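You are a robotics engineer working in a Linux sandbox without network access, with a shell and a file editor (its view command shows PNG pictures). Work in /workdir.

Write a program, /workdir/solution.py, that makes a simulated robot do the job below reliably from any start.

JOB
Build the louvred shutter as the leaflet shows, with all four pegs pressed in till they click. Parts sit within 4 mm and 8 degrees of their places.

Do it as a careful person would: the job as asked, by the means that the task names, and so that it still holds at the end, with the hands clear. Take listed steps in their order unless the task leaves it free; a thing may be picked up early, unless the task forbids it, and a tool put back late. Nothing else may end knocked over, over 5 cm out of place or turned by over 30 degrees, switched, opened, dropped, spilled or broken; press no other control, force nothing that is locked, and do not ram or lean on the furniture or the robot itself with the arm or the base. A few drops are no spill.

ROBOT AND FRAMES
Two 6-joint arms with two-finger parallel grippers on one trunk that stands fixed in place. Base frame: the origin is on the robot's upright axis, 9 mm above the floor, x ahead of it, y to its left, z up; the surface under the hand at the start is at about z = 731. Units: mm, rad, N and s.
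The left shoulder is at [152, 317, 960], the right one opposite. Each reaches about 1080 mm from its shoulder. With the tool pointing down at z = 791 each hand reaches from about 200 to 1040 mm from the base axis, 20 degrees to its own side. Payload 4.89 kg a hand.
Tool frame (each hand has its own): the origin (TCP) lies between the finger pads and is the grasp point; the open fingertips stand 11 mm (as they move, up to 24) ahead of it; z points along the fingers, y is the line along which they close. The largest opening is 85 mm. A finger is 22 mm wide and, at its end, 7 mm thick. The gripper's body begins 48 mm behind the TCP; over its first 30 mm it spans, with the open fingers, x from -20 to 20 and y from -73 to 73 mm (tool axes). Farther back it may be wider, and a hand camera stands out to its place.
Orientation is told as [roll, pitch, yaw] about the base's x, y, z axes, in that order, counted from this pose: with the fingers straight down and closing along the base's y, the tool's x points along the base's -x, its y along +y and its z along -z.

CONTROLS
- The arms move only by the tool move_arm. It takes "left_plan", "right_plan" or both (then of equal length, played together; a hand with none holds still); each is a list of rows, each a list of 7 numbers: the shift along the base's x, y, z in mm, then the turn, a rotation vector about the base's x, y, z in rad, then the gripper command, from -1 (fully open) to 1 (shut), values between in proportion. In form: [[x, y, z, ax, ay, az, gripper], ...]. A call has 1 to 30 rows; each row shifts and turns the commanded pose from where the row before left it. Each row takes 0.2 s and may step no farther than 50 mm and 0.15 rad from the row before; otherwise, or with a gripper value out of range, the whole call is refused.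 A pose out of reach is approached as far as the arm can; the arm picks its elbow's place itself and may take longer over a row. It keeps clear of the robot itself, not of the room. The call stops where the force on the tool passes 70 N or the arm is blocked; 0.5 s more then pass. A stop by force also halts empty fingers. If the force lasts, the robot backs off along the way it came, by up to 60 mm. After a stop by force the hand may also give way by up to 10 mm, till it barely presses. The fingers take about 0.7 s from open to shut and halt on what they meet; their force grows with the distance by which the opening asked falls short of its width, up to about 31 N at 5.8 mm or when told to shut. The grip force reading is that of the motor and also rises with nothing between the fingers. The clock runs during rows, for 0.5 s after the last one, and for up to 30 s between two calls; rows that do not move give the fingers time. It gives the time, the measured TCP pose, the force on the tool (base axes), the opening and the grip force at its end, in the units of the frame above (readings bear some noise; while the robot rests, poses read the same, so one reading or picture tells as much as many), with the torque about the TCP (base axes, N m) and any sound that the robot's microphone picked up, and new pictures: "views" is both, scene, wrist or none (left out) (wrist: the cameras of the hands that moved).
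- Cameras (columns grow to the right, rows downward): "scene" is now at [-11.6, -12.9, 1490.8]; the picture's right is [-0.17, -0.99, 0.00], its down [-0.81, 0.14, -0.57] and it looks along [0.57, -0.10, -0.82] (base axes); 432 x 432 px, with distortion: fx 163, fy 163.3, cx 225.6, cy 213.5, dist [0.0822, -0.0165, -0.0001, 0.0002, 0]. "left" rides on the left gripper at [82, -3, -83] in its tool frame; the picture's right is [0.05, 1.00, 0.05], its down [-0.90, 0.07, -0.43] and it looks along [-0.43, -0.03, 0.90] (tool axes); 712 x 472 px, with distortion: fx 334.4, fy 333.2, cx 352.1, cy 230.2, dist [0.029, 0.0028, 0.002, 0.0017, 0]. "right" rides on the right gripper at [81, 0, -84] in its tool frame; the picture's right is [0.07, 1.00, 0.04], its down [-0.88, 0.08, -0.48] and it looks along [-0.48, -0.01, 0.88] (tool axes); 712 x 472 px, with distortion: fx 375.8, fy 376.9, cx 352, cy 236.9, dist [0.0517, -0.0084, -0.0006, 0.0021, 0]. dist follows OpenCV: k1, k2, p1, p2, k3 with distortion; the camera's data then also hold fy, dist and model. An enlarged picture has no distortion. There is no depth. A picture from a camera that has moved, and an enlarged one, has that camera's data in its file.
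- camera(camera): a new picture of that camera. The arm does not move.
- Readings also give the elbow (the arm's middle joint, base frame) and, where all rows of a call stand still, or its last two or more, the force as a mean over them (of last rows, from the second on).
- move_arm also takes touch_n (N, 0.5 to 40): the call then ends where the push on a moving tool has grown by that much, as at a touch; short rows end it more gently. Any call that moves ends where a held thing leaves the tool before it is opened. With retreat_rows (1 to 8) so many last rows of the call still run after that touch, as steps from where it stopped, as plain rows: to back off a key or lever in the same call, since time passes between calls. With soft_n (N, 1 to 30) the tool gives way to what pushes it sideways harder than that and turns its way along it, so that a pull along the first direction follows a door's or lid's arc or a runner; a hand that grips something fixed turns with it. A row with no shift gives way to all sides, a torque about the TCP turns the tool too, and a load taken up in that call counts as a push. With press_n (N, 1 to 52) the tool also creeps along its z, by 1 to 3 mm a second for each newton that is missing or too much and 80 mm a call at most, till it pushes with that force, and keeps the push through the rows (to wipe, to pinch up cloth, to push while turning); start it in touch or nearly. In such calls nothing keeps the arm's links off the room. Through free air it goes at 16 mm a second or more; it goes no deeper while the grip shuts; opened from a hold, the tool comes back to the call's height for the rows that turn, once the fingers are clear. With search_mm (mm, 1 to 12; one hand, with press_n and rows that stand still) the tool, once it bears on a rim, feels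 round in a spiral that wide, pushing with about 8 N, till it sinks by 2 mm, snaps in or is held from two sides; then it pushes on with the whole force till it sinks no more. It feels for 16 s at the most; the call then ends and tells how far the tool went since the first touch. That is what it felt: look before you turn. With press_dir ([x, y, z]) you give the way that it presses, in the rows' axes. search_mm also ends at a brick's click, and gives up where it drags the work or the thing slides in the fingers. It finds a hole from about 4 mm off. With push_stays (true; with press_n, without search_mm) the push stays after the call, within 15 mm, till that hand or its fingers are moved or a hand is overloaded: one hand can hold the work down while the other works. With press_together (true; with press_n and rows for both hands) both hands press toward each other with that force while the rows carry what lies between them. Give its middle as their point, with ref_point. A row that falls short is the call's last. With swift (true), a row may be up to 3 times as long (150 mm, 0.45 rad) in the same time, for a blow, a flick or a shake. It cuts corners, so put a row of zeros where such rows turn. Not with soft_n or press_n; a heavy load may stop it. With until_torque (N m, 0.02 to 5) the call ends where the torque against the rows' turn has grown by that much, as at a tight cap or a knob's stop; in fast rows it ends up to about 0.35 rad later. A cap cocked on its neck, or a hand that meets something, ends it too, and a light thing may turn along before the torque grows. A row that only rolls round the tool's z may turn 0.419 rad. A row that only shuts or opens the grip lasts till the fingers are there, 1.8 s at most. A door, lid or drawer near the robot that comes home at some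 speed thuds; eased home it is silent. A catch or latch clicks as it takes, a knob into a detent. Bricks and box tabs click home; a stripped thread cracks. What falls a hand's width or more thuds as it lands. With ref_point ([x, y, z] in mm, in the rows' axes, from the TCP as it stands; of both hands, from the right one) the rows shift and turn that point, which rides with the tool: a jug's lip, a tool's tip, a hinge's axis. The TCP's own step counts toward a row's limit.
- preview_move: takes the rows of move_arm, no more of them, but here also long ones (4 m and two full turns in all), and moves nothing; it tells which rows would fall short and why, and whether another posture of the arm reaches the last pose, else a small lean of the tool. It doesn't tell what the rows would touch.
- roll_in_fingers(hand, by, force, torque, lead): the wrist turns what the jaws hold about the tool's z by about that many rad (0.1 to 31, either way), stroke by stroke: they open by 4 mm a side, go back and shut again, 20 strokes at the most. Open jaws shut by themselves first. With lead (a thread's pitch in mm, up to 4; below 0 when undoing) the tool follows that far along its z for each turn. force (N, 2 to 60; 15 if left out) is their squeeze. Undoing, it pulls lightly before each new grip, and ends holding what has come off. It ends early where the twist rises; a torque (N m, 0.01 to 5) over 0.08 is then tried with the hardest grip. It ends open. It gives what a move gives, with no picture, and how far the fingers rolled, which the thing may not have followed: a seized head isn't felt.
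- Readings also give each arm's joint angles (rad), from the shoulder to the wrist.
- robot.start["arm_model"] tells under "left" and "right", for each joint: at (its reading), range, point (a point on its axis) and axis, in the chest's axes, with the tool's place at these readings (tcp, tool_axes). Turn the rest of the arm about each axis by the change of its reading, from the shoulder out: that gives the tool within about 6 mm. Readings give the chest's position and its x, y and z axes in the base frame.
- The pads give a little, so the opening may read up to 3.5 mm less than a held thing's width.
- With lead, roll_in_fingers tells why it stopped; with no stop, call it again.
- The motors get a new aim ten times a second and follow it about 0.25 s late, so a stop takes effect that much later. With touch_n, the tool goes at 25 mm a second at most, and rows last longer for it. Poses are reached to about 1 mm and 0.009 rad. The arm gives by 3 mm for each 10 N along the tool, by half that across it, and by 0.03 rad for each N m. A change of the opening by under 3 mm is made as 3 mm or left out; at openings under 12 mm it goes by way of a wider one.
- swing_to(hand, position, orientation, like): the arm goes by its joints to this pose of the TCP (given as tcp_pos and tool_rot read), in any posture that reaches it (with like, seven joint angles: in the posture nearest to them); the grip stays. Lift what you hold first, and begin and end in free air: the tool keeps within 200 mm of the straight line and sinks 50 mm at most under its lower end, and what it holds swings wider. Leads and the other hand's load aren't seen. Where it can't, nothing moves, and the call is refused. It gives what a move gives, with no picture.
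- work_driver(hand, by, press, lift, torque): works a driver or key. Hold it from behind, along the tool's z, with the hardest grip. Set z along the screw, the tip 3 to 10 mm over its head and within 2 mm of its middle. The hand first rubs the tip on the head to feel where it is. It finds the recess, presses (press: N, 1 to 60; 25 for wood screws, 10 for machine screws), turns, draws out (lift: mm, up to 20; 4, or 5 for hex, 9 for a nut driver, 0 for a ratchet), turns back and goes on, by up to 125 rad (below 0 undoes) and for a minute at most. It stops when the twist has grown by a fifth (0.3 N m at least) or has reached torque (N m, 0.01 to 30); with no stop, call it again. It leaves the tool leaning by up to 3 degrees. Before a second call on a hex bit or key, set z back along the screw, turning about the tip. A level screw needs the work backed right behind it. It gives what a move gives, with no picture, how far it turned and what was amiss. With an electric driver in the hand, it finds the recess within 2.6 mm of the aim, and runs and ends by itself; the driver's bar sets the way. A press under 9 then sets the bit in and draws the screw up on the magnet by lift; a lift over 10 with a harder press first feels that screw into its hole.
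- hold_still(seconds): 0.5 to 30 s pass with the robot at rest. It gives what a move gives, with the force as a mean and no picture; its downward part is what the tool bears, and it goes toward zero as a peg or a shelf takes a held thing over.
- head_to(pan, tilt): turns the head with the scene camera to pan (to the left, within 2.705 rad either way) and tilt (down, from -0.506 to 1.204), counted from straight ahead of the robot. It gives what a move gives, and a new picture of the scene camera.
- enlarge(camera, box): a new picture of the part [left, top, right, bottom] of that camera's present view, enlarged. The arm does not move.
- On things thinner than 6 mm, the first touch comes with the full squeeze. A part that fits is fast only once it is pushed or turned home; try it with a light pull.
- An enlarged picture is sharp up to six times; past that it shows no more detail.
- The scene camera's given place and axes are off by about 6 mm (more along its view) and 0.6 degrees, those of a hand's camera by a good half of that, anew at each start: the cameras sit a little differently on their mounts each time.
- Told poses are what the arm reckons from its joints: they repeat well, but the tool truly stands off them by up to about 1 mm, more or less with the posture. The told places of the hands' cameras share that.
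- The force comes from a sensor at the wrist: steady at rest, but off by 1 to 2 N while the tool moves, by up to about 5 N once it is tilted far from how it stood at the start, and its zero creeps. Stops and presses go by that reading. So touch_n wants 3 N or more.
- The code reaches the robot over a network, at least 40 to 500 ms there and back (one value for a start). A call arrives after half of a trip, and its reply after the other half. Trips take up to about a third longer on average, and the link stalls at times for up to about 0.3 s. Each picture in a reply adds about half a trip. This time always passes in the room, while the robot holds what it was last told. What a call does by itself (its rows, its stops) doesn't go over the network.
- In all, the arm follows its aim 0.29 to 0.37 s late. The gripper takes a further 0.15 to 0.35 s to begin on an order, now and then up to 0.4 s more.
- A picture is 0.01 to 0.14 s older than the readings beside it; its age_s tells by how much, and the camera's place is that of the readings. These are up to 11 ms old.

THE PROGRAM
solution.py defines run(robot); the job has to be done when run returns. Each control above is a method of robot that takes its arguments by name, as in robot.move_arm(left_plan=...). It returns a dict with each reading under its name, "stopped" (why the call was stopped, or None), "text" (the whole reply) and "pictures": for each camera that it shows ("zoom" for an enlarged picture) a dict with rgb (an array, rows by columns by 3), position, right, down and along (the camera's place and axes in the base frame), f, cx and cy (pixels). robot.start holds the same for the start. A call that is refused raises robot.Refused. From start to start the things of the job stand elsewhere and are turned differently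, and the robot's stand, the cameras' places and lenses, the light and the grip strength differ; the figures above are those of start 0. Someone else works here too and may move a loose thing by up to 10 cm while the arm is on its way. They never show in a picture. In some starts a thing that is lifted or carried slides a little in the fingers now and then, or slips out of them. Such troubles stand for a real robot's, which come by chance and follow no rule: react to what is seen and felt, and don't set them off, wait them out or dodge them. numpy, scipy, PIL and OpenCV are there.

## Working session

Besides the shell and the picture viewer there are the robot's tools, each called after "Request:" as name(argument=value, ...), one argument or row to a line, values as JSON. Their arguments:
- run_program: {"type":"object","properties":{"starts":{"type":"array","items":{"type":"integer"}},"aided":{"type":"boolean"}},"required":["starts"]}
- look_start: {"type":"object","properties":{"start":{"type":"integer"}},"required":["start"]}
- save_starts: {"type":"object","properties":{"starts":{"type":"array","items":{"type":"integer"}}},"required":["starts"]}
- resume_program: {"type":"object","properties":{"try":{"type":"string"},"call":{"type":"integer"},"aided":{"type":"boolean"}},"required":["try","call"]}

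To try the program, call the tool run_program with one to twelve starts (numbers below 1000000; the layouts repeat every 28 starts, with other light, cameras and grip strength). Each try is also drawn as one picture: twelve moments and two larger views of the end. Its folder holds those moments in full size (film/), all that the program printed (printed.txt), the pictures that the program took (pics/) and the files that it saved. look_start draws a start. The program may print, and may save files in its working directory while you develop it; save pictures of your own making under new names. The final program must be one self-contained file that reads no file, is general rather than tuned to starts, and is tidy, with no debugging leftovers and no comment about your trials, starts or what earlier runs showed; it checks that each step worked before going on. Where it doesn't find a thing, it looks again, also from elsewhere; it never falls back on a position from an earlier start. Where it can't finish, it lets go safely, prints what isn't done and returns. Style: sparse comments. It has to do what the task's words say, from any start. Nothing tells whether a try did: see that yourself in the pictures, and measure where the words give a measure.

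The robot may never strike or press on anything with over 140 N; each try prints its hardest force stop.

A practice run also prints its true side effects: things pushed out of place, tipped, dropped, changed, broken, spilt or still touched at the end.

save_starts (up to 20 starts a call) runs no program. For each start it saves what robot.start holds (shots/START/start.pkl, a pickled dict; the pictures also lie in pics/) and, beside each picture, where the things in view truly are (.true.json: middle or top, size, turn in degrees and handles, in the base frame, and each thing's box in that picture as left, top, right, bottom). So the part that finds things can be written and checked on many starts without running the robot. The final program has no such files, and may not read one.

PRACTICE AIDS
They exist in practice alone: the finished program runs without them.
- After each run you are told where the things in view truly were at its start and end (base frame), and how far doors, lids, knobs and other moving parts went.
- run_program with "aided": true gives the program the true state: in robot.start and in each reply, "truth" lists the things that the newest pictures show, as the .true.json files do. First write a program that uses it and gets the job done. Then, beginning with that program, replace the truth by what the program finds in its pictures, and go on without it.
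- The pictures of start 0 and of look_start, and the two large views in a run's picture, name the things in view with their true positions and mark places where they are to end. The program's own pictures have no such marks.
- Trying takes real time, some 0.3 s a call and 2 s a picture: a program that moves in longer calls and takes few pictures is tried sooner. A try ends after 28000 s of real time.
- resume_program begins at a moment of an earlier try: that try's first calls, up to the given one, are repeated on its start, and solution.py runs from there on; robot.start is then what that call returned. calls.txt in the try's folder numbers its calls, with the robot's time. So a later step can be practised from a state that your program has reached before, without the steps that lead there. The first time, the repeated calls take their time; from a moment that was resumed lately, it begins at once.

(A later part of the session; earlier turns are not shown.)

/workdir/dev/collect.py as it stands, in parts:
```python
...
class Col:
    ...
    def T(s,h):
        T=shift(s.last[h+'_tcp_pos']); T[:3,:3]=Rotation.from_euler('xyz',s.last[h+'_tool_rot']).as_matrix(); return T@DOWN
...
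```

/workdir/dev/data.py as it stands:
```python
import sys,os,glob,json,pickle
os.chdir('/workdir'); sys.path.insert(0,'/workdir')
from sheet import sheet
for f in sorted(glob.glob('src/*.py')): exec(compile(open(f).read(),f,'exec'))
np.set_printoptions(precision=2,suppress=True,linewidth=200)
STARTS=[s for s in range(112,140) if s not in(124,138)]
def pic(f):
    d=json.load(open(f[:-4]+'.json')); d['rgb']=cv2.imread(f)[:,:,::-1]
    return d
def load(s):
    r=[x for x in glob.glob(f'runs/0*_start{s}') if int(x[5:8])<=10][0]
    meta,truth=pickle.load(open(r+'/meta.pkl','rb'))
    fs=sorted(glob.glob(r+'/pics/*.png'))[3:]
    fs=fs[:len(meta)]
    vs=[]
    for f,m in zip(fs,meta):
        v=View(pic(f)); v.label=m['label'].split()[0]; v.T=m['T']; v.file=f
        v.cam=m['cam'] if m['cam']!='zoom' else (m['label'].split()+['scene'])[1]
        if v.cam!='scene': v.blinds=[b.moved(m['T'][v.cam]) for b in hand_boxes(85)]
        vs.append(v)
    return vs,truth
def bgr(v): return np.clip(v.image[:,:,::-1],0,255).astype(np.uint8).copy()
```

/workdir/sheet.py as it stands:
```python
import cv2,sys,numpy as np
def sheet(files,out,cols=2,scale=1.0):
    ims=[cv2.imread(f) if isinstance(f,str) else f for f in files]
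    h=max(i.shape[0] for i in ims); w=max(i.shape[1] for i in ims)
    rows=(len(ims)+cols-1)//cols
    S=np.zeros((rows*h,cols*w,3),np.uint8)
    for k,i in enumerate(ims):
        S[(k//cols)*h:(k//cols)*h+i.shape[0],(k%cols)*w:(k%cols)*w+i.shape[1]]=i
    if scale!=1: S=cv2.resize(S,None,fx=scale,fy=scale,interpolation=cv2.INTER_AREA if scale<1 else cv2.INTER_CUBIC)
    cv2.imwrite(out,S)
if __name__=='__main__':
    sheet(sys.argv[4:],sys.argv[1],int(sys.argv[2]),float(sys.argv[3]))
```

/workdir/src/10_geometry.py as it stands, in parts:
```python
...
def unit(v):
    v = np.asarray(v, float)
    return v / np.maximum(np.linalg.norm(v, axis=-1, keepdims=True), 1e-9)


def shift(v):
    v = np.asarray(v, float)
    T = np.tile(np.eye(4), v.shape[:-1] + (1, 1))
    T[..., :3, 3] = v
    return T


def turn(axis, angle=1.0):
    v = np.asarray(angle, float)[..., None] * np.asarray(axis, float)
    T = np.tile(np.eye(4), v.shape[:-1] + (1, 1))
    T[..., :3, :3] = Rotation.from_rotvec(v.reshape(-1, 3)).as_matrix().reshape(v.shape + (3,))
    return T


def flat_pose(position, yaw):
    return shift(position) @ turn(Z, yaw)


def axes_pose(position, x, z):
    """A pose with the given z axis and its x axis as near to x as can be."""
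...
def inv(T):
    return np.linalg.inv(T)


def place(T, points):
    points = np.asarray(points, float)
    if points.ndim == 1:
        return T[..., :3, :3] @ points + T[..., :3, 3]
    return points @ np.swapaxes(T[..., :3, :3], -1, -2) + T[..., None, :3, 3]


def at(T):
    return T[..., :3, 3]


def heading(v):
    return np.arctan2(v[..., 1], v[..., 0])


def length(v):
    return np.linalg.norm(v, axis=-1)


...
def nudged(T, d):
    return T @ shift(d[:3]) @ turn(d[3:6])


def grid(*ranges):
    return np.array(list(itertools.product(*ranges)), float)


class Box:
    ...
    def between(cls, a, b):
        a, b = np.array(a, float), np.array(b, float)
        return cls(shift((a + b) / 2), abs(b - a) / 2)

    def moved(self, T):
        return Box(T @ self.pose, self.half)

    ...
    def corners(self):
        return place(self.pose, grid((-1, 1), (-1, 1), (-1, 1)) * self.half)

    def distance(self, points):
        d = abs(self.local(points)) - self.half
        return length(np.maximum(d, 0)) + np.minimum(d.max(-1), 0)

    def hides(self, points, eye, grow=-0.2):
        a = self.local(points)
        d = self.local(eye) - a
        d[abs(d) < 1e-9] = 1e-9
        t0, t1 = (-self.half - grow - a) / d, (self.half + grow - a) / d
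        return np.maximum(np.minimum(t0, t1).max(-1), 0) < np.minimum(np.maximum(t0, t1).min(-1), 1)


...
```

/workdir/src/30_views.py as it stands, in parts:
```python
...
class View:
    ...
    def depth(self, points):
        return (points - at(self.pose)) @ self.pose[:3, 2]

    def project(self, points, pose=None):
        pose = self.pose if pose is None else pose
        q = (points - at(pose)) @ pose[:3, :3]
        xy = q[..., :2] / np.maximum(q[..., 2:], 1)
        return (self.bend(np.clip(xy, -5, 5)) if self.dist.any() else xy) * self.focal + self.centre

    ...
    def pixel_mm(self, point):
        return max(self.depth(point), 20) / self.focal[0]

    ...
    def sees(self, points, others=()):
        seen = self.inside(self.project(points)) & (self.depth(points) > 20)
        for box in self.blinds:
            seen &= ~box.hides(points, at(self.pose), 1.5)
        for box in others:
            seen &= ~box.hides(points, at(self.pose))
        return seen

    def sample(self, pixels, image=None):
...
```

View /workdir/v/a.png

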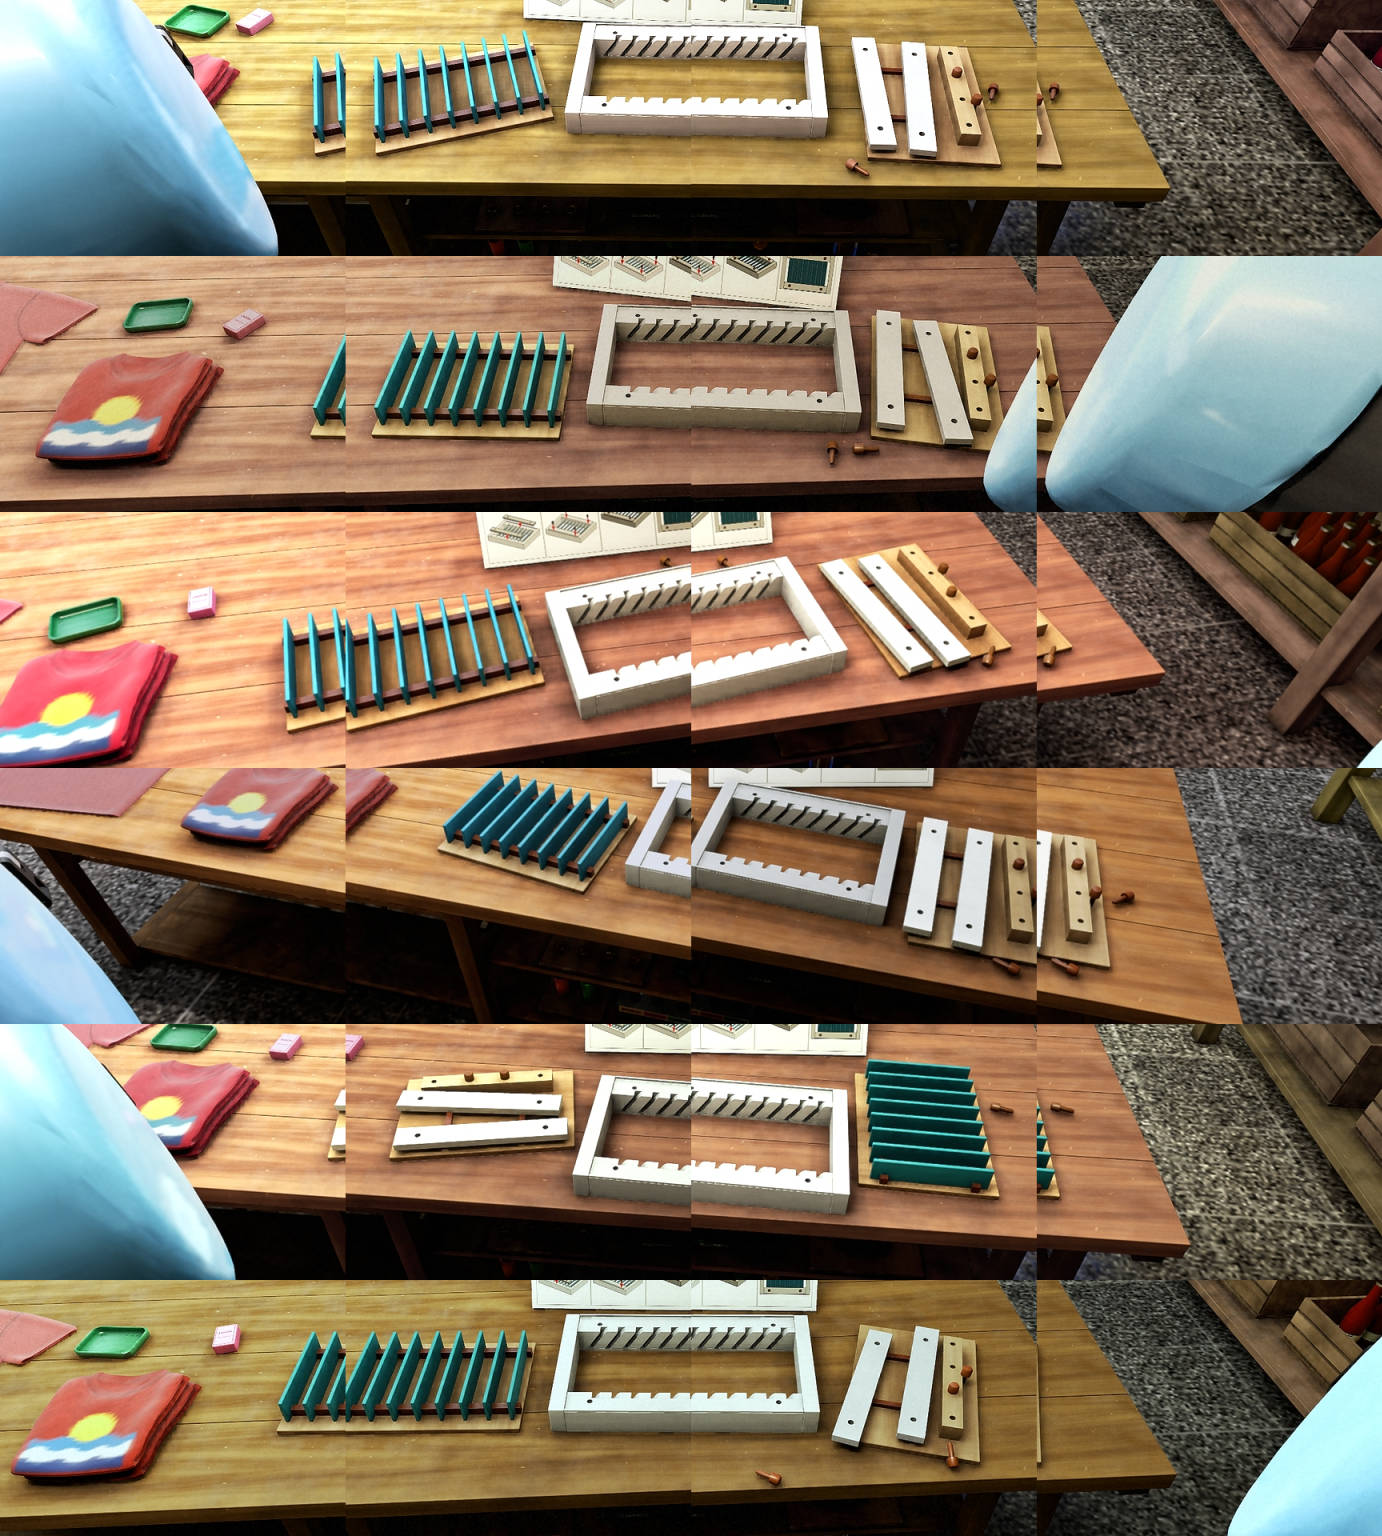

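View /workdir/v/b.png

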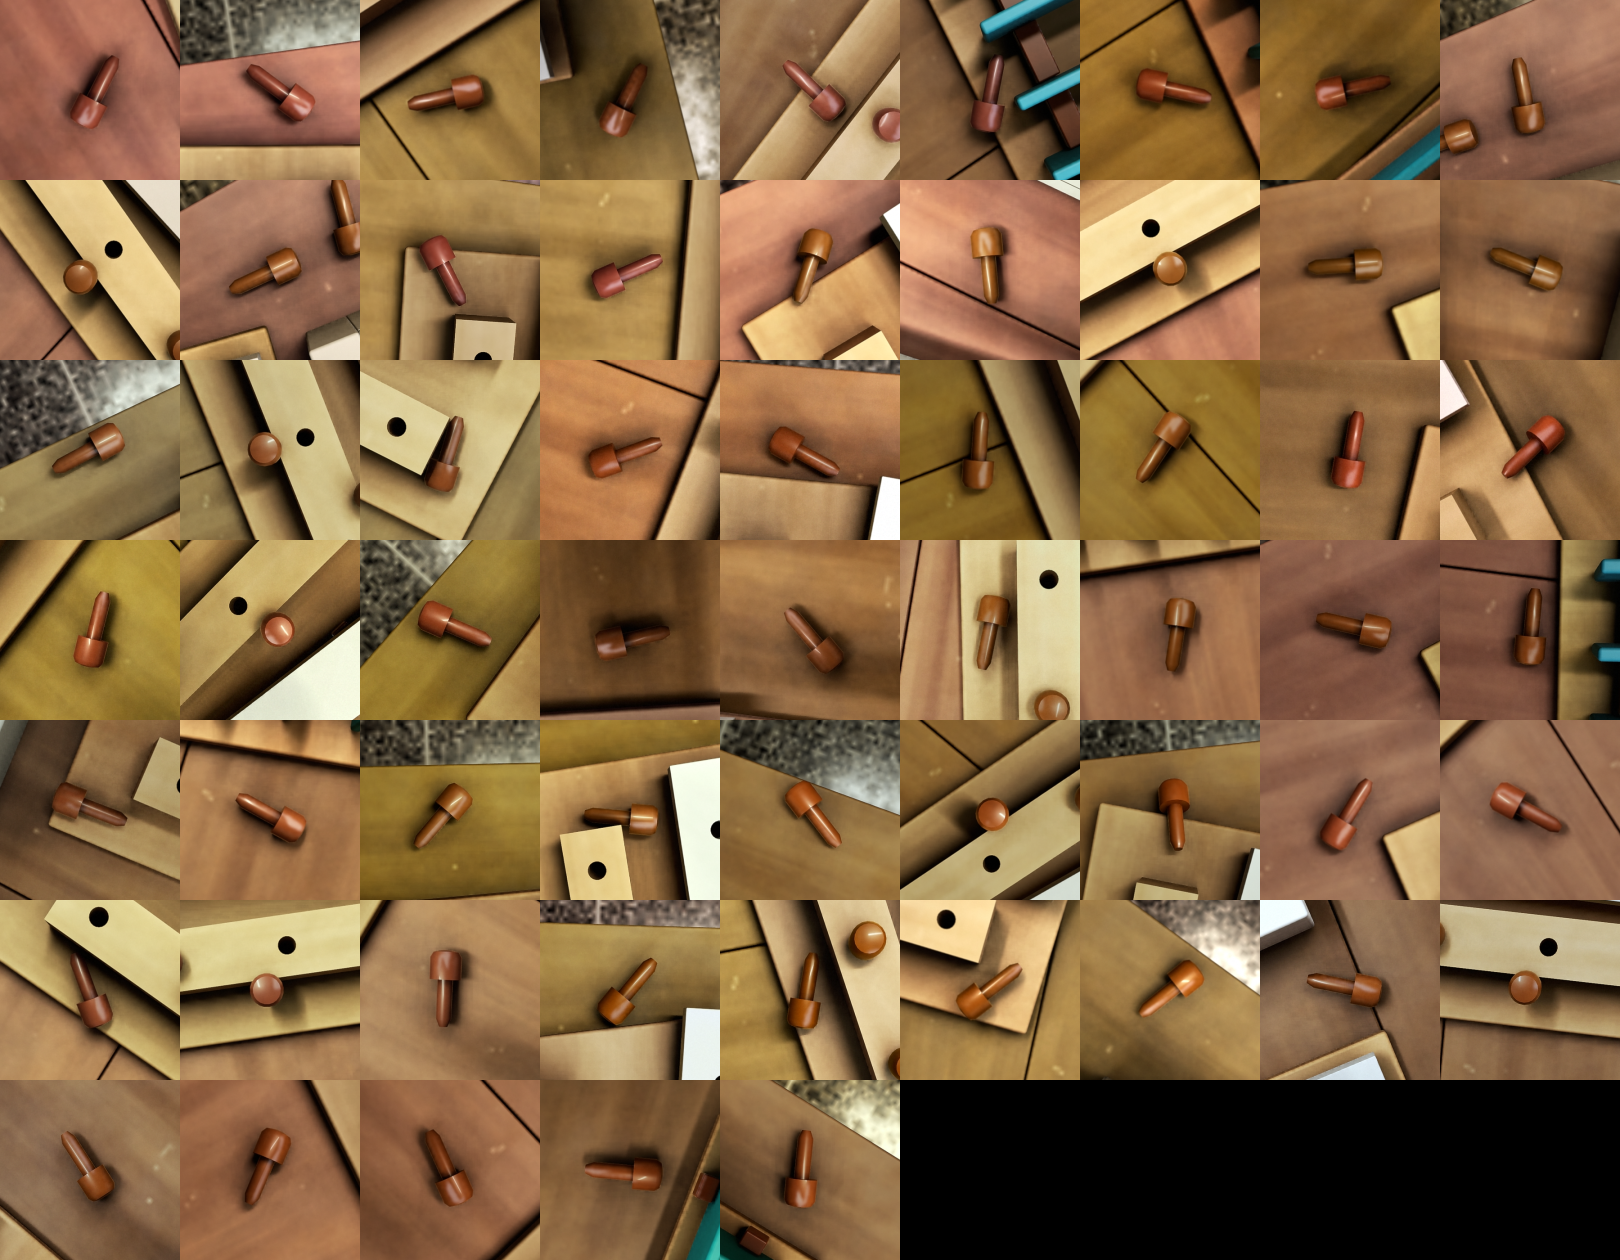

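```bash
cd /workdir
cat > dev/t2.py <<'E'
from data import *
out=[]
for s,kind,lab,z in((114,'peg board','strip',36),(131,'peg board','strip',18),(114,'slat board','slat',24)):
    vs,tr=load(s); t=tr[kind][0]; tz=tr['frame'][0]['centre'][2]-23
    P=flat_pose([*t['centre'][:2],tz],np.radians(t['yaw'])); v=[v for v in vs if v.label==lab][0]
    print(t['size'],t['yaw'],'eye',place(inv(P),at(v.pose)))
    for k in('strip','peg') if lab=='strip' else('slat',): print(k,[(place(inv(P),np.array(q['centre'])).round().tolist(),q['yaw']-t['yaw']) for q in tr[k]])
    g=np.arange(-160,160,2/3); pts=np.stack([*np.meshgrid(g,-g),np.full((480,480),z)],-1)
    im=np.clip(v.sample(v.project(place(P,pts.reshape(-1,3)))).reshape(480,480,3)[:,:,::-1],0,255).astype(np.uint8).copy()
    for k in range(-150,151,50):
        for j in range(-150,151,50): cv2.drawMarker(im,(int(240+1.5*k),int(240+1.5*j)),(255,0,0),cv2.MARKER_CROSS,5)
    out.append(im)
sheet(out,'v/a.png',3)
sheet([bgr([v for v in load(s)[0] if v.label=='leaf'][0])[:330] for s in(112,119,125,130,132,135)],'v/b.png',3,.8)
E
cd dev && python t2.py
```

```text
[200.0, 290.0, 36.0] 164.0 eye [-49.06  19.43 364.3 ]
strip [([-89.0, 22.0, 24.0], -92.0), ([-9.0, 1.0, 24.0], -90.0)]
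peg [([95.0, -22.0, 18.0], -11.0), ([54.0, -30.0, 32.0], -20.0), ([55.0, 29.0, 32.0], -134.0), ([-47.0, 734.0, 18.0], -306.0)]
[200.0, 290.0, 36.0] -108.0 eye [-25.47  -6.38 362.6 ]
strip [([-79.0, -30.0, 24.0], 263.0), ([5.0, -0.0, 24.0], 267.0)]
peg [([-193.0, -242.0, 8.0], 165.0), ([55.0, -30.0, 32.0], 64.0), ([74.0, 16.0, 31.0], -55.0), ([59.0, -145.0, 14.0], -63.0)]
[278.0, 210.0, 24.0] -14.0 eye [  7.01   0.41 370.3 ]
slat [([-126.0, 2.0, 30.0], 180.0), ([-90.0, 1.0, 30.0], 180.0), ([-54.0, 1.0, 30.0], 180.0), ([-18.0, 1.0, 30.0], 180.0), ([18.0, 0.0, 30.0], 180.0), ([54.0, -0.0, 30.0], 180.0), ([90.0, -0.0, 30.0], 180.0), ([126.0, -1.0, 30.0], 180.0)]
```

View /workdir/v/a.png

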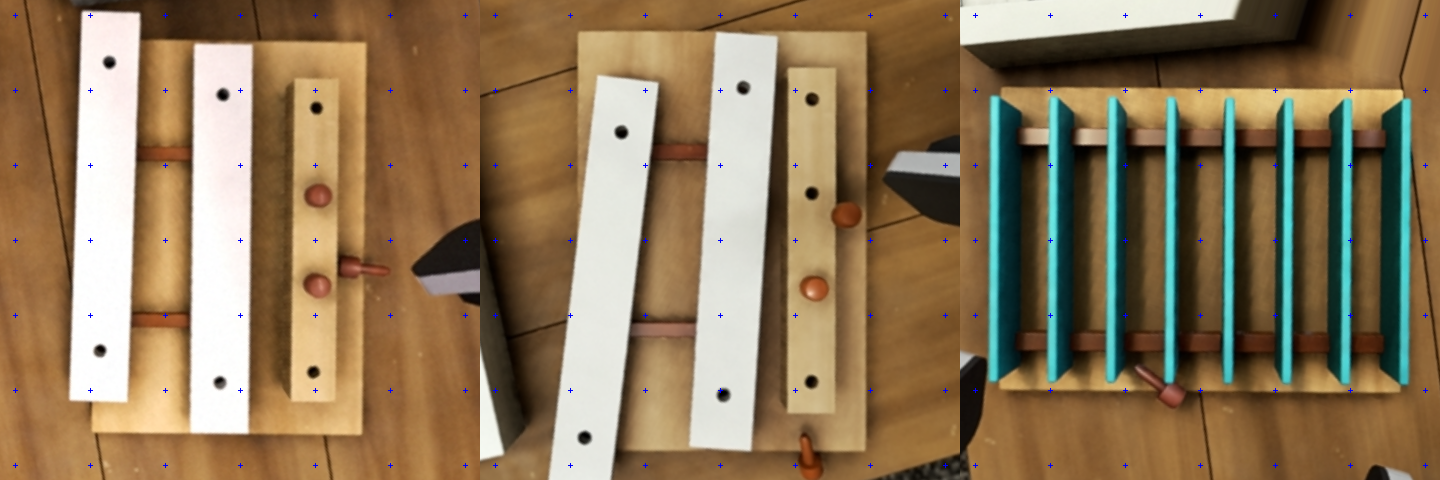

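View /workdir/v/b.png

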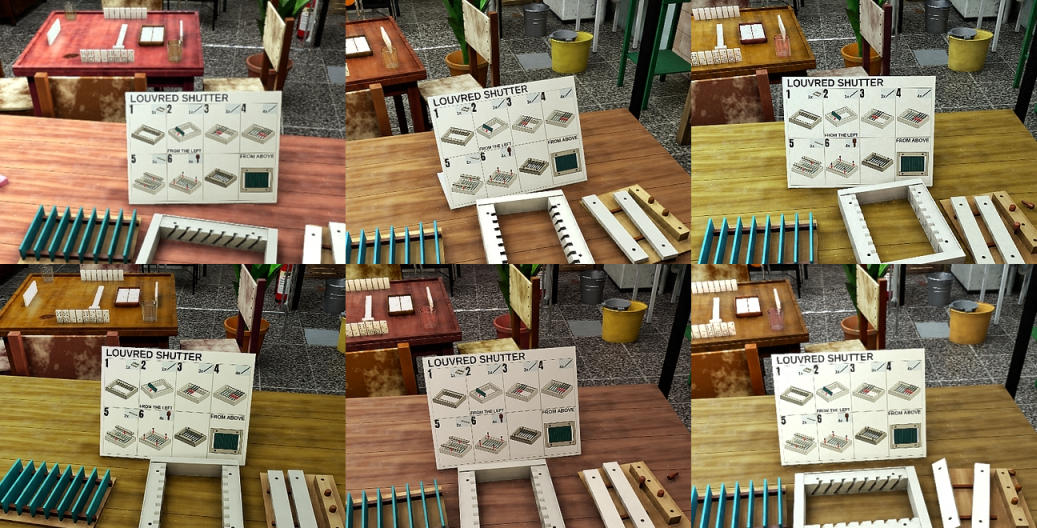

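```bash
cd /workdir && cat > src/40_shapes.py <<'E'
# ------------------------------------------------------------------ shapes

def ramp(v, low, high):
    return np.clip((v - low) / (high - low), 0, 1)


def white(rgb):
    top = rgb.max(-1) + 1
    return ramp(rgb.min(-1) / top, 0.6, 0.78) * ramp(top, 45, 85)


def teal(rgb):
    cool = rgb[..., 1:].min(-1)
    return ramp((cool - rgb[..., 0]) / (rgb.max(-1) + 12), 0.13, 0.3)


def brown(rgb):
    return ramp((rgb[..., 0] - rgb[..., 1:].max(-1)) / (rgb[..., 0] + 12), 0.15, 0.35)


class Solid:
    """A shape made of boxes. Edges are rows of point, tangent and outward direction."""

    def __init__(self, boxes, colour, spacing, rims=()):
        self.boxes, self.colour, self.spacing = boxes, colour, spacing
        self.rims = np.concatenate(rims) if len(rims) else np.zeros((0, 3, 3))
        rows = []
        for box, axis, (s, t) in itertools.product(boxes, range(3), grid((-1, 1), (-1, 1))):
            along, a, b = np.roll(box.pose[:3, :3].T, -axis, 0) * [[1], [s], [t]]
            half = np.roll(box.half, -axis)
            count = max(round(2 * half[0] / spacing), 3 if len(boxes) == 1 else 1)
            for k in (np.arange(count) + 0.5) * 2 / count - 1:
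                rows.append((at(box.pose) + k * half[0] * along + half[1] * a + half[2] * b, along, a, b))
        p, _, a, b = np.swapaxes(rows, 0, 1)
        flush = [box.distance(p + 0.1 * s * (a - b)) < 0 for box in boxes for s in (-1, 1)]
        self.edges = np.array(rows)[~np.any(flush, 0)]

    def outline(self, eye):
        p, _, a, b = np.swapaxes(self.edges, 0, 1)
        facing_a, facing_b = (unit(eye - p) * a).sum(-1), (unit(eye - p) * b).sum(-1)
        p, along, a, b = np.swapaxes(self.edges[(facing_a > 0) != (facing_b > 0)], 0, 1)
        out = unit(np.cross(along, eye - p))
        out *= np.sign((out * (a + b)).sum(-1, keepdims=True))
        clear = np.ones(len(p), bool)
        for box in self.boxes if len(self.boxes) > 1 else ():
            clear &= ~box.hides(eye + 3 * (p + 0.6 * out - eye), eye)
        rim, rim_along, rim_out = np.swapaxes(self.rims, 0, 1)
        faced = (unit(eye - rim) * np.cross(rim_out, rim_along)).sum(-1) > 0.25
        for box in self.boxes if len(rim) else ():
            faced &= ~box.hides(rim, eye)
        return np.concatenate([np.stack([p, along, out], 1)[clear], self.rims[faced]])


def hole_rim(centre, up=Z, radius=4.25):
    spokes = turn(Z, np.arange(16) * np.pi / 8)[:, :3, 0]
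    return np.stack([centre + radius * spokes, np.cross(spokes, up), -spokes], 1)


class Turned:
    """A round shape about z, made of convex pieces given as (height, radius) lists."""

    def __init__(self, pieces, spacing):
        spokes = turn(Z, np.arange(40) * np.pi / 20)[:, :3, 0]
        self.clouds = [np.concatenate([z * Z + r * spokes for z, r in piece]) for piece in pieces]
        self.boxes = [Box.between(c.min(0), c.max(0)) for c in self.clouds]
        self.colour, self.spacing = None, spacing

    def outline(self, eye):
        axes = axes_pose(eye, (0.3, 0.5, 0.8), -eye)[:3, :3]

        def flat(points):
            q = (points - eye) @ axes
            return (q[:, :2] / q[:, 2:] * length(eye)).astype(np.float32)

        rings = [c[cv2.convexHull(flat(c), returnPoints=False)[:, 0]] for c in self.clouds]
        rows = []
        for ring in rings:
            closed = np.concatenate([ring, ring[:1]])
            run = np.r_[0, np.cumsum(length(np.diff(flat(closed), axis=0)))]
            marks = np.arange(0, run[-1], self.spacing)
            k = np.searchsorted(run, marks, "right") - 1
            along = closed[k + 1] - closed[k]
            p = closed[k] + along * ((marks - run[k]) / (run[k + 1] - run[k]))[:, None]
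            out = unit(np.cross(unit(along), eye - p))
            out *= np.sign((out * (p - ring.mean(0))).sum(-1, keepdims=True))
            clear = np.ones(len(p), bool)
            for other in map(flat, rings):
                side, to = np.roll(other, -1, 0) - other, flat(p + 0.5 * out)[:, None] - other
                left = side[:, 0] * to[..., 1] > side[:, 1] * to[..., 0]
                clear &= left.any(1) & ~left.all(1)
            rows.append(np.stack([p, np.cross(out, unit(eye - p)), out], 1)[clear])
        return np.concatenate(rows)


def both_sides(low, high, mirror):
    return [Box.between(low, high), Box.between(np.multiply(low, mirror), np.multiply(high, mirror))]


SLOT_LEAN = np.radians(35)
RAIL_TOP = 42
HOLES = grid((-100, 100), (-96, 96), (RAIL_TOP,))
SLAT_SEATS = [shift((30 * k - 105, 0, 23.3)) @ turn(Y, SLOT_LEAN) for k in range(8)]
STRIP_SEATS = [shift((0, y, 48)) for y in (-96, 96)]

FRAME = Solid(both_sides((136, -120, 0), (160, 120, 46), (-1, 1, 1))
              + both_sides((-136, 76, 0), (136, 116.5, RAIL_TOP), (1, -1, 1))
              + both_sides((-136, 116.5, 0), (136, 120, 46), (1, -1, 1)), white, 6, [hole_rim(h) for h in HOLES])
SLAT = Solid([Box(np.eye(4), (3, 88, 20))], teal, 4)
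STRIP = Solid([Box(np.eye(4), (135, 20, 6))], white, 5,
              [hole_rim(np.array((x, 0, 6 * s)), s * Z) for x in (-100, 100) for s in (-1, 1)])
PEG = Turned([((-19, 2), (-15, 3.85), (5, 3.85)), ((5, 8), (16.5, 8), (19, 6))], 1.5)
LEAFLET = Solid([Box(turn(Y, 0.47) @ shift((0, 0, 148.5)), (1, 210, 148.5))], white, 12)
SLAT_ROW = Solid([Box.between((-129, -88, 15), (129, 88, 50))], teal, 12)
RACK = Solid([Box.between((-139, -105, 0), (139, 105, 10))] + both_sides((-139, 62, 10), (139, 74, 24), (1, -1, 1)), None, 6)
TRAY = Solid([Box.between((-100, -145, 0), (100, 145, 10)), Box.between((40, -110, 10), (70, 110, 36))]
             + both_sides((-85, 53, 10), (15, 63, 18), (1, -1, 1)), None, 6)


class Part:
    def __init__(self, shape, pose):
        self.shape, self.pose = shape, pose

    def boxes(self):
        return [box.moved(self.pose) for box in self.shape.boxes]


E
cat > src/50_seeing.py <<'E'
# ------------------------------------------------------------------ seeing

def edge_field(image, colour):
    """Edge directions as two channels: outward from a colour, or at twice their angle if there is none."""
    values = colour(image)[..., None] if colour else np.log(image + 20)
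    gx, gy = (ndimage.gaussian_filter(values, (1, 1, 0), order) for order in ((0, 1, 0), (1, 0, 0)))
    if colour:
        return -2.5 * np.concatenate([gx, gy], -1)
    field = np.stack([(gx * gx - gy * gy).sum(-1), 2 * (gx * gy).sum(-1)], -1)
    return field / (length(field)[..., None] + 0.006)


def sweep(views, shape, stances, centre, half, cell, block=400, apart=30, others=()):
    """Slides the shape, in each stance, over a level area. Gives (score, pose) of the best places."""
    eye, count = at(views[0].pose), np.maximum(np.ceil(2 * np.ones(2) * half / block), 1).astype(int)
    side = np.ceil(2 * np.ones(2) * half / count / cell).astype(int)
    reach = max(length(box.corners()).max() for box in shape.boxes)
    slant = (length((centre - eye)[:2]) + np.max(half)) / (eye[2] - centre[2])
    pad = int(reach * np.hypot(1, min(slant, 1.5)) / cell) + 3
    origin = centre - cell * np.r_[side * count / 2 + pad, 0]
    columns, rows = side * count + 2 * pad
    ground = origin + cell * np.stack([*np.meshgrid(np.arange(columns), np.arange(rows)), np.zeros((rows, columns))], -1)
    field, best_margin = np.zeros((rows, columns, 2), np.float32), np.zeros((rows, columns))
    for view in views:
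        pixels = view.project(ground)
        margin = ndimage.distance_transform_cdt(np.pad(view.sees(ground, others), 1))[1:-1, 1:-1]
        smooth = cv2.GaussianBlur(view.image, None, max(0.4 * cell / view.pixel_mm(centre), 0.5))
        use = margin > np.maximum(best_margin, 2)
        field[use], best_margin[use] = edge_field(view.sample(pixels, smooth), shape.colour)[use], margin[use]

    def dropped(points):
        return (eye + (points - eye) * ((centre[2] - eye[2]) / np.minimum(points[:, 2] - eye[2], -1))[:, None])[:, :2]

    scores = np.zeros((count[1] * side[1], count[0] * side[0]), np.float32)
    choice = np.zeros(scores.shape, int)
    for i, j in grid(range(count[0]), range(count[1])).astype(int) * side:
        window = np.ascontiguousarray(field[j:j + side[1] + 2 * pad, i:i + side[0] + 2 * pad])
        middle = origin[:2] + cell * (np.array((i, j)) + side / 2 + pad)
        here = np.s_[j:j + side[1], i:i + side[0]]
        for k, stance in enumerate(stances if window.any() else ()):
            pose = shift((*middle, 0)) @ stance
            p, along, out = np.swapaxes(shape.outline(place(inv(pose), eye)), 0, 1)
            spots, normals = edge_normals(lambda q: dropped(place(pose, q)), p, along, out)
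            if not shape.colour:
                normals = np.stack([np.cos(2 * heading(normals)), np.sin(2 * heading(normals))], -1)
            spots = np.clip((spots - middle) / cell + pad, 0, 2 * pad).round().astype(int)
            low, high = spots.min(0), spots.max(0)
            kernel = np.zeros((*(high - low + 1)[::-1], 2), np.float32)
            np.add.at(kernel, tuple((spots - low).T[::-1]), normals / len(p))
            score = cv2.matchTemplate(window[low[1]:high[1] + side[1], low[0]:high[0] + side[0]], kernel, cv2.TM_CCORR)
            choice[here][score > scores[here]] = k
            scores[here] = np.maximum(scores[here], score)
    peaks = np.argwhere((scores == ndimage.maximum_filter(scores, int(2 * apart / cell) | 1)) & (scores > 0.1))
    peaks = sorted(peaks, key=lambda ji: -scores[tuple(ji)])[:40]
    return [(scores[j, i], shift(ground[j + pad, i + pad] * (1, 1, 0)) @ stances[choice[j, i]]) for j, i in peaks]


def edge_normals(project, points, along, out):
    spots = project(points)
    normals = unit(project(points + 0.2 * along) - spots)[:, ::-1] * (1, -1)
    return spots, normals * np.sign((normals * (project(points + 0.2 * out) - spots)).sum(-1, keepdims=True))


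class Match:
    """Where a view shows the edges of a shape that is expected within reach mm of a pose."""

    def __init__(self, view, shape, pose, reach, others=()):
        edges = shape.outline(place(inv(pose), at(view.pose)))
        for sideways in (-1.5, 1.5):
            edges = edges[view.sees(place(pose, edges[:, 0] + sideways * edges[:, 2]), others)]
        self.view, self.points, self.sought = view, edges[:, 0], len(edges)
        spots, self.normals = edge_normals(lambda q: view.project(place(pose, q)), *np.swapaxes(edges, 0, 1))
        self.scale = np.maximum(view.depth(place(pose, self.points)), 20) / view.focal[0]
        pitch = np.maximum(reach / self.scale / 8, 0.5)
        steps = np.arange(-14, 15)
        across = (pitch[:, None] * self.normals)[:, None, None]
        lines = spots[:, None, None] + across * steps[:, None] + across[..., ::-1] * (1, -1) * np.arange(-2, 3)[:, None, None]
        profile = view.sample(lines).mean(1)
        slope = length(ndimage.gaussian_filter1d(profile, 1, 1, 1))
        contrast = slope / (length(profile).mean(1, keepdims=True) + 30)
        merit = contrast / (contrast + 0.05) * (slope == ndimage.maximum_filter1d(slope, 3, 1))
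        if shape.colour:
            inside = shape.colour(profile)
            merit *= np.clip(np.roll(inside, 3, 1) - np.roll(inside, -3, 1), 0, 1)
        k = np.argmax((merit * np.exp(-(steps / 10) ** 2))[:, 4:-4], 1) + 4
        n = np.arange(len(k))
        before, peak, after = slope[n, k - 1], slope[n, k], slope[n, k + 1]
        fine = np.clip(0.5 * (after - before) / np.maximum(2 * peak - before - after, 1e-6), -0.5, 0.5)
        self.pixels = spots + self.normals * (pitch * (steps[k] + fine))[:, None]
        self.trust = ramp(merit[n, k], 0.1, 0.35) * view.inside(self.pixels)
        self.blur = 0.25 + 0.35 * self.scale

    def misses(self, pose, camera=None):
        """Distances from the found edges, in units of their accuracy."""
        return ((self.view.project(place(pose, self.points), camera) - self.pixels) * self.normals).sum(-1) * self.scale / self.blur

    def agreeing(self, pose):
        return (self.trust * np.exp(-(self.misses(pose) / 2) ** 2)).sum()


def solve(misses, trust, spread, start, softness):
    """Robust least squares with a prior of the given spread around zero."""
    x = start.copy()
    for _ in range(4):
        r = misses(x)
        J = np.stack([(misses(x + 0.001 * step) - r) / 0.001 for step in np.diag(spread)], 1)
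        w = 0.2 * trust / (1 + (r / softness) ** 2) ** 2
        x -= spread * np.linalg.solve(J.T @ (w[:, None] * J) + np.eye(len(x)), J.T @ (w * r) + x / spread)
    return x


def fit(views, shape, pose, spread, reach=6, others=()):
    """Lays the shape on its edges. The spread tells how far it may be off, along and about its own axes.

    Gives the pose and the share of its visible outline that the views confirm.
    """
    spread, d = np.array(spread, float), np.zeros(6)
    for width in np.geomspace(max(reach, 1.2), 1.2, 3 + (reach > 3) + (reach > 8)):
        matches = [Match(view, shape, nudged(pose, d), width, others) for view in views]
        if sum(m.sought for m in matches) < 12:
            return pose, 0.0
        d = solve(lambda x: np.concatenate([m.misses(nudged(pose, x)) for m in matches]),
                  np.concatenate([m.trust for m in matches]), spread, d,
                  np.maximum(width / np.concatenate([m.blur for m in matches]), 2.5))
    pose = nudged(pose, d)
    return pose, sum(m.agreeing(pose) for m in matches) / sum(m.sought for m in matches)


E
cat >> dev/data.py <<'E'
def draw(im,v,shape,pose,col=(0,0,255),others=()):
    e=shape.outline(place(inv(pose),at(v.pose))); P=place(pose,e[:,0]); P=P[v.sees(P,others)]
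    for p in v.project(P): cv2.circle(im,tuple((p*16).round().astype(int).tolist()),12,col,-1,cv2.LINE_AA,4)
    return im
def tpose(t,z=None): return flat_pose([*t['centre'][:2],t['centre'][2] if z is None else z],np.radians(t['yaw']))
def dyaw(A,B,m=360): return (np.degrees(heading(A[:3,0])-heading(B[:3,0]))+m/2)%m-m/2
E
cat > dev/t3.py <<'E'
from data import *
import time
for s in STARTS:
    vs,tr=load(s); tz=tr['frame'][0]['centre'][2]-23; F=tpose(tr['frame'][0],tz)
    tiles=[v for v in vs if v.label=='tile']; t0=time.time()
    c=sweep(tiles,FRAME,flat_pose((0,0,740),np.radians(np.arange(0,180,4))),np.array([820,0,775.]),(220,500),7,block=220,apart=60)
    t1=time.time()
    P,sup=fit(tiles,FRAME,c[0][1],(15,15,10,.01,.01,.05),12)
    print(s,[round(float(x[0]),2) for x in c[:3]],at(c[0][1])-at(F),round(dyaw(c[0][1],F,180)),'fit',at(P)-at(F),round(dyaw(P,F,180),1),round(sup,2),round(t1-t0,1),round(time.time()-t1,1))
E
cd dev && python t3.py
```

```text
112 [0.64, 0.35, 0.27] [  5.  -12.5  -3. ] 0 fit [  1.16 -12.94  -4.12] -1.0 0.76 0.9 0.1
113 [0.47, 0.25, 0.24] [-4.  -5.5  9. ] -1 fit [-1.04 -1.47  2.51] 0.4 0.64 0.9 0.1
114 [0.45, 0.19, 0.19] [11.  -0.5 -9. ] -1 fit [ 4.55  0.69 -3.96] 0.4 0.61 0.9 0.1
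115 [0.5, 0.23, 0.17] [ 2.  -3.5  2. ] -1 fit [ 2.83 -4.57 -0.14] -0.4 0.66 0.9 0.1
116 [0.42, 0.27, 0.18] [7.  3.5 3. ] 1 fit [12.32  1.05 -4.03] -0.5 0.65 0.9 0.1
117 [0.45, 0.23, 0.22] [-3.  -2.5 -5. ] -2 fit [-6.04 -5.06 -2.16] 0.1 0.53 0.9 0.1
118 [0.58, 0.27, 0.2] [-1.  10.5 -1. ] 0 fit [-7.23  7.44  3.65] -0.3 0.6 0.9 0.1
119 [0.56, 0.26, 0.23] [-3.   2.5 -3. ] 1 fit [-8.29  2.13 -2.63] 0.1 0.74 0.8 0.1
120 [0.48, 0.27, 0.23] [6.  5.5 0. ] 0 fit [3.37 6.83 0.62] -0.4 0.65 0.8 0.1
121 [0.54, 0.37, 0.32] [23.  -3.5 -2. ] 0 fit [ 6.68 -3.37  7.63] 0.2 0.66 0.9 0.1
122 [0.51, 0.3, 0.27] [ 1.  -3.5  0. ] 0 fit [ 5.92 -4.04 -7.02] -0.0 0.62 0.9 0.1
123 [0.42, 0.24, 0.23] [23.   3.5  4. ] -2 fit [38.18  7.69 -1.28] -0.2 0.38 0.9 0.1
125 [0.46, 0.25, 0.22] [50.   0.5 -9. ] 0 fit [16.45 -1.07 20.45] 0.0 0.75 0.9 0.1
126 [0.42, 0.22, 0.19] [-17.    3.5   9. ] 0 fit [-9.82 -0.37 -5.09] -0.6 0.65 0.9 0.1
127 [0.66, 0.26, 0.22] [-2.   3.5 -2. ] -1 fit [ 3.71  7.34 -7.12] -0.0 0.8 0.9 0.1
128 [0.46, 0.25, 0.22] [ 12.  -19.5  -7. ] 2 fit [ -5.12 -17.06   5.85] -0.1 0.66 0.9 0.1
129 [0.32, 0.16, 0.13] [20.  23.5 -6. ] 2 fit [-4.3  19.71 17.53] 1.2 0.58 0.9 0.1
130 [0.48, 0.29, 0.24] [ 7.   3.5 -8. ] -1 fit [-9.81  8.78  4.32] 0.2 0.52 0.9 0.1
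131 [0.58, 0.25, 0.25] [23.  -4.5 -6. ] -1 fit [12.9  -3.11  1.06] 0.1 0.86 0.9 0.1
132 [0.49, 0.24, 0.21] [19.   9.5 -6. ] 1 fit [6.34 4.84 5.47] 0.4 0.68 0.9 0.1
133 [0.55, 0.37, 0.31] [ 6.  -1.5  5. ] -2 fit [-0.18 -0.98  6.37] -0.4 0.77 0.8 0.1
134 [0.5, 0.31, 0.26] [18.   7.5 -7. ] 0 fit [ 9.19  4.9  -1.83] -0.2 0.64 0.9 0.1
135 [0.53, 0.32, 0.28] [ 8.   3.5 -5. ] 0 fit [-0.6   1.84  0.67] 0.0 0.67 0.9 0.1
136 [0.44, 0.3, 0.27] [-20.   -0.5  10. ] -1 fit [-7.2  -2.86  1.38] -0.1 0.66 0.9 0.1
137 [0.4, 0.26, 0.18] [ 36.  -16.5  -1. ] 0 fit [ 47.12 -15.7   -8.88] -0.8 0.33 0.9 0.1
139 [0.43, 0.18, 0.16] [39.  18.5  5. ] -1 fit [39.89 22.78  5.04] 0.9 0.26 0.9 0.1
```

```bash
cd /workdir && cat > dev/t4.py <<'E'
from data import *
out=[]
for s in (123,137,139,129):
    vs,tr=load(s); tz=tr['frame'][0]['centre'][2]-23; F=tpose(tr['frame'][0],tz)
    tiles=[v for v in vs if v.label=='tile']
    c=sweep(tiles,FRAME,flat_pose((0,0,740),np.radians(np.arange(0,180,4))),np.array([820,0,775.]),(220,500),7,block=220,apart=60)
    P,sup=fit(tiles,FRAME,c[0][1],(15,15,10,.01,.01,.05),12)
    for v in tiles[1:3]: out.append(draw(bgr(v),v,FRAME,P)[60:300])
    for v in tiles[1:3]: out.append(np.repeat((white(v.image)*255).astype(np.uint8)[60:300,:,None],3,2))
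sheet(out,'v/a.png',4,.85)
E
cd dev && python t4.py
```

```text
(no output)
```

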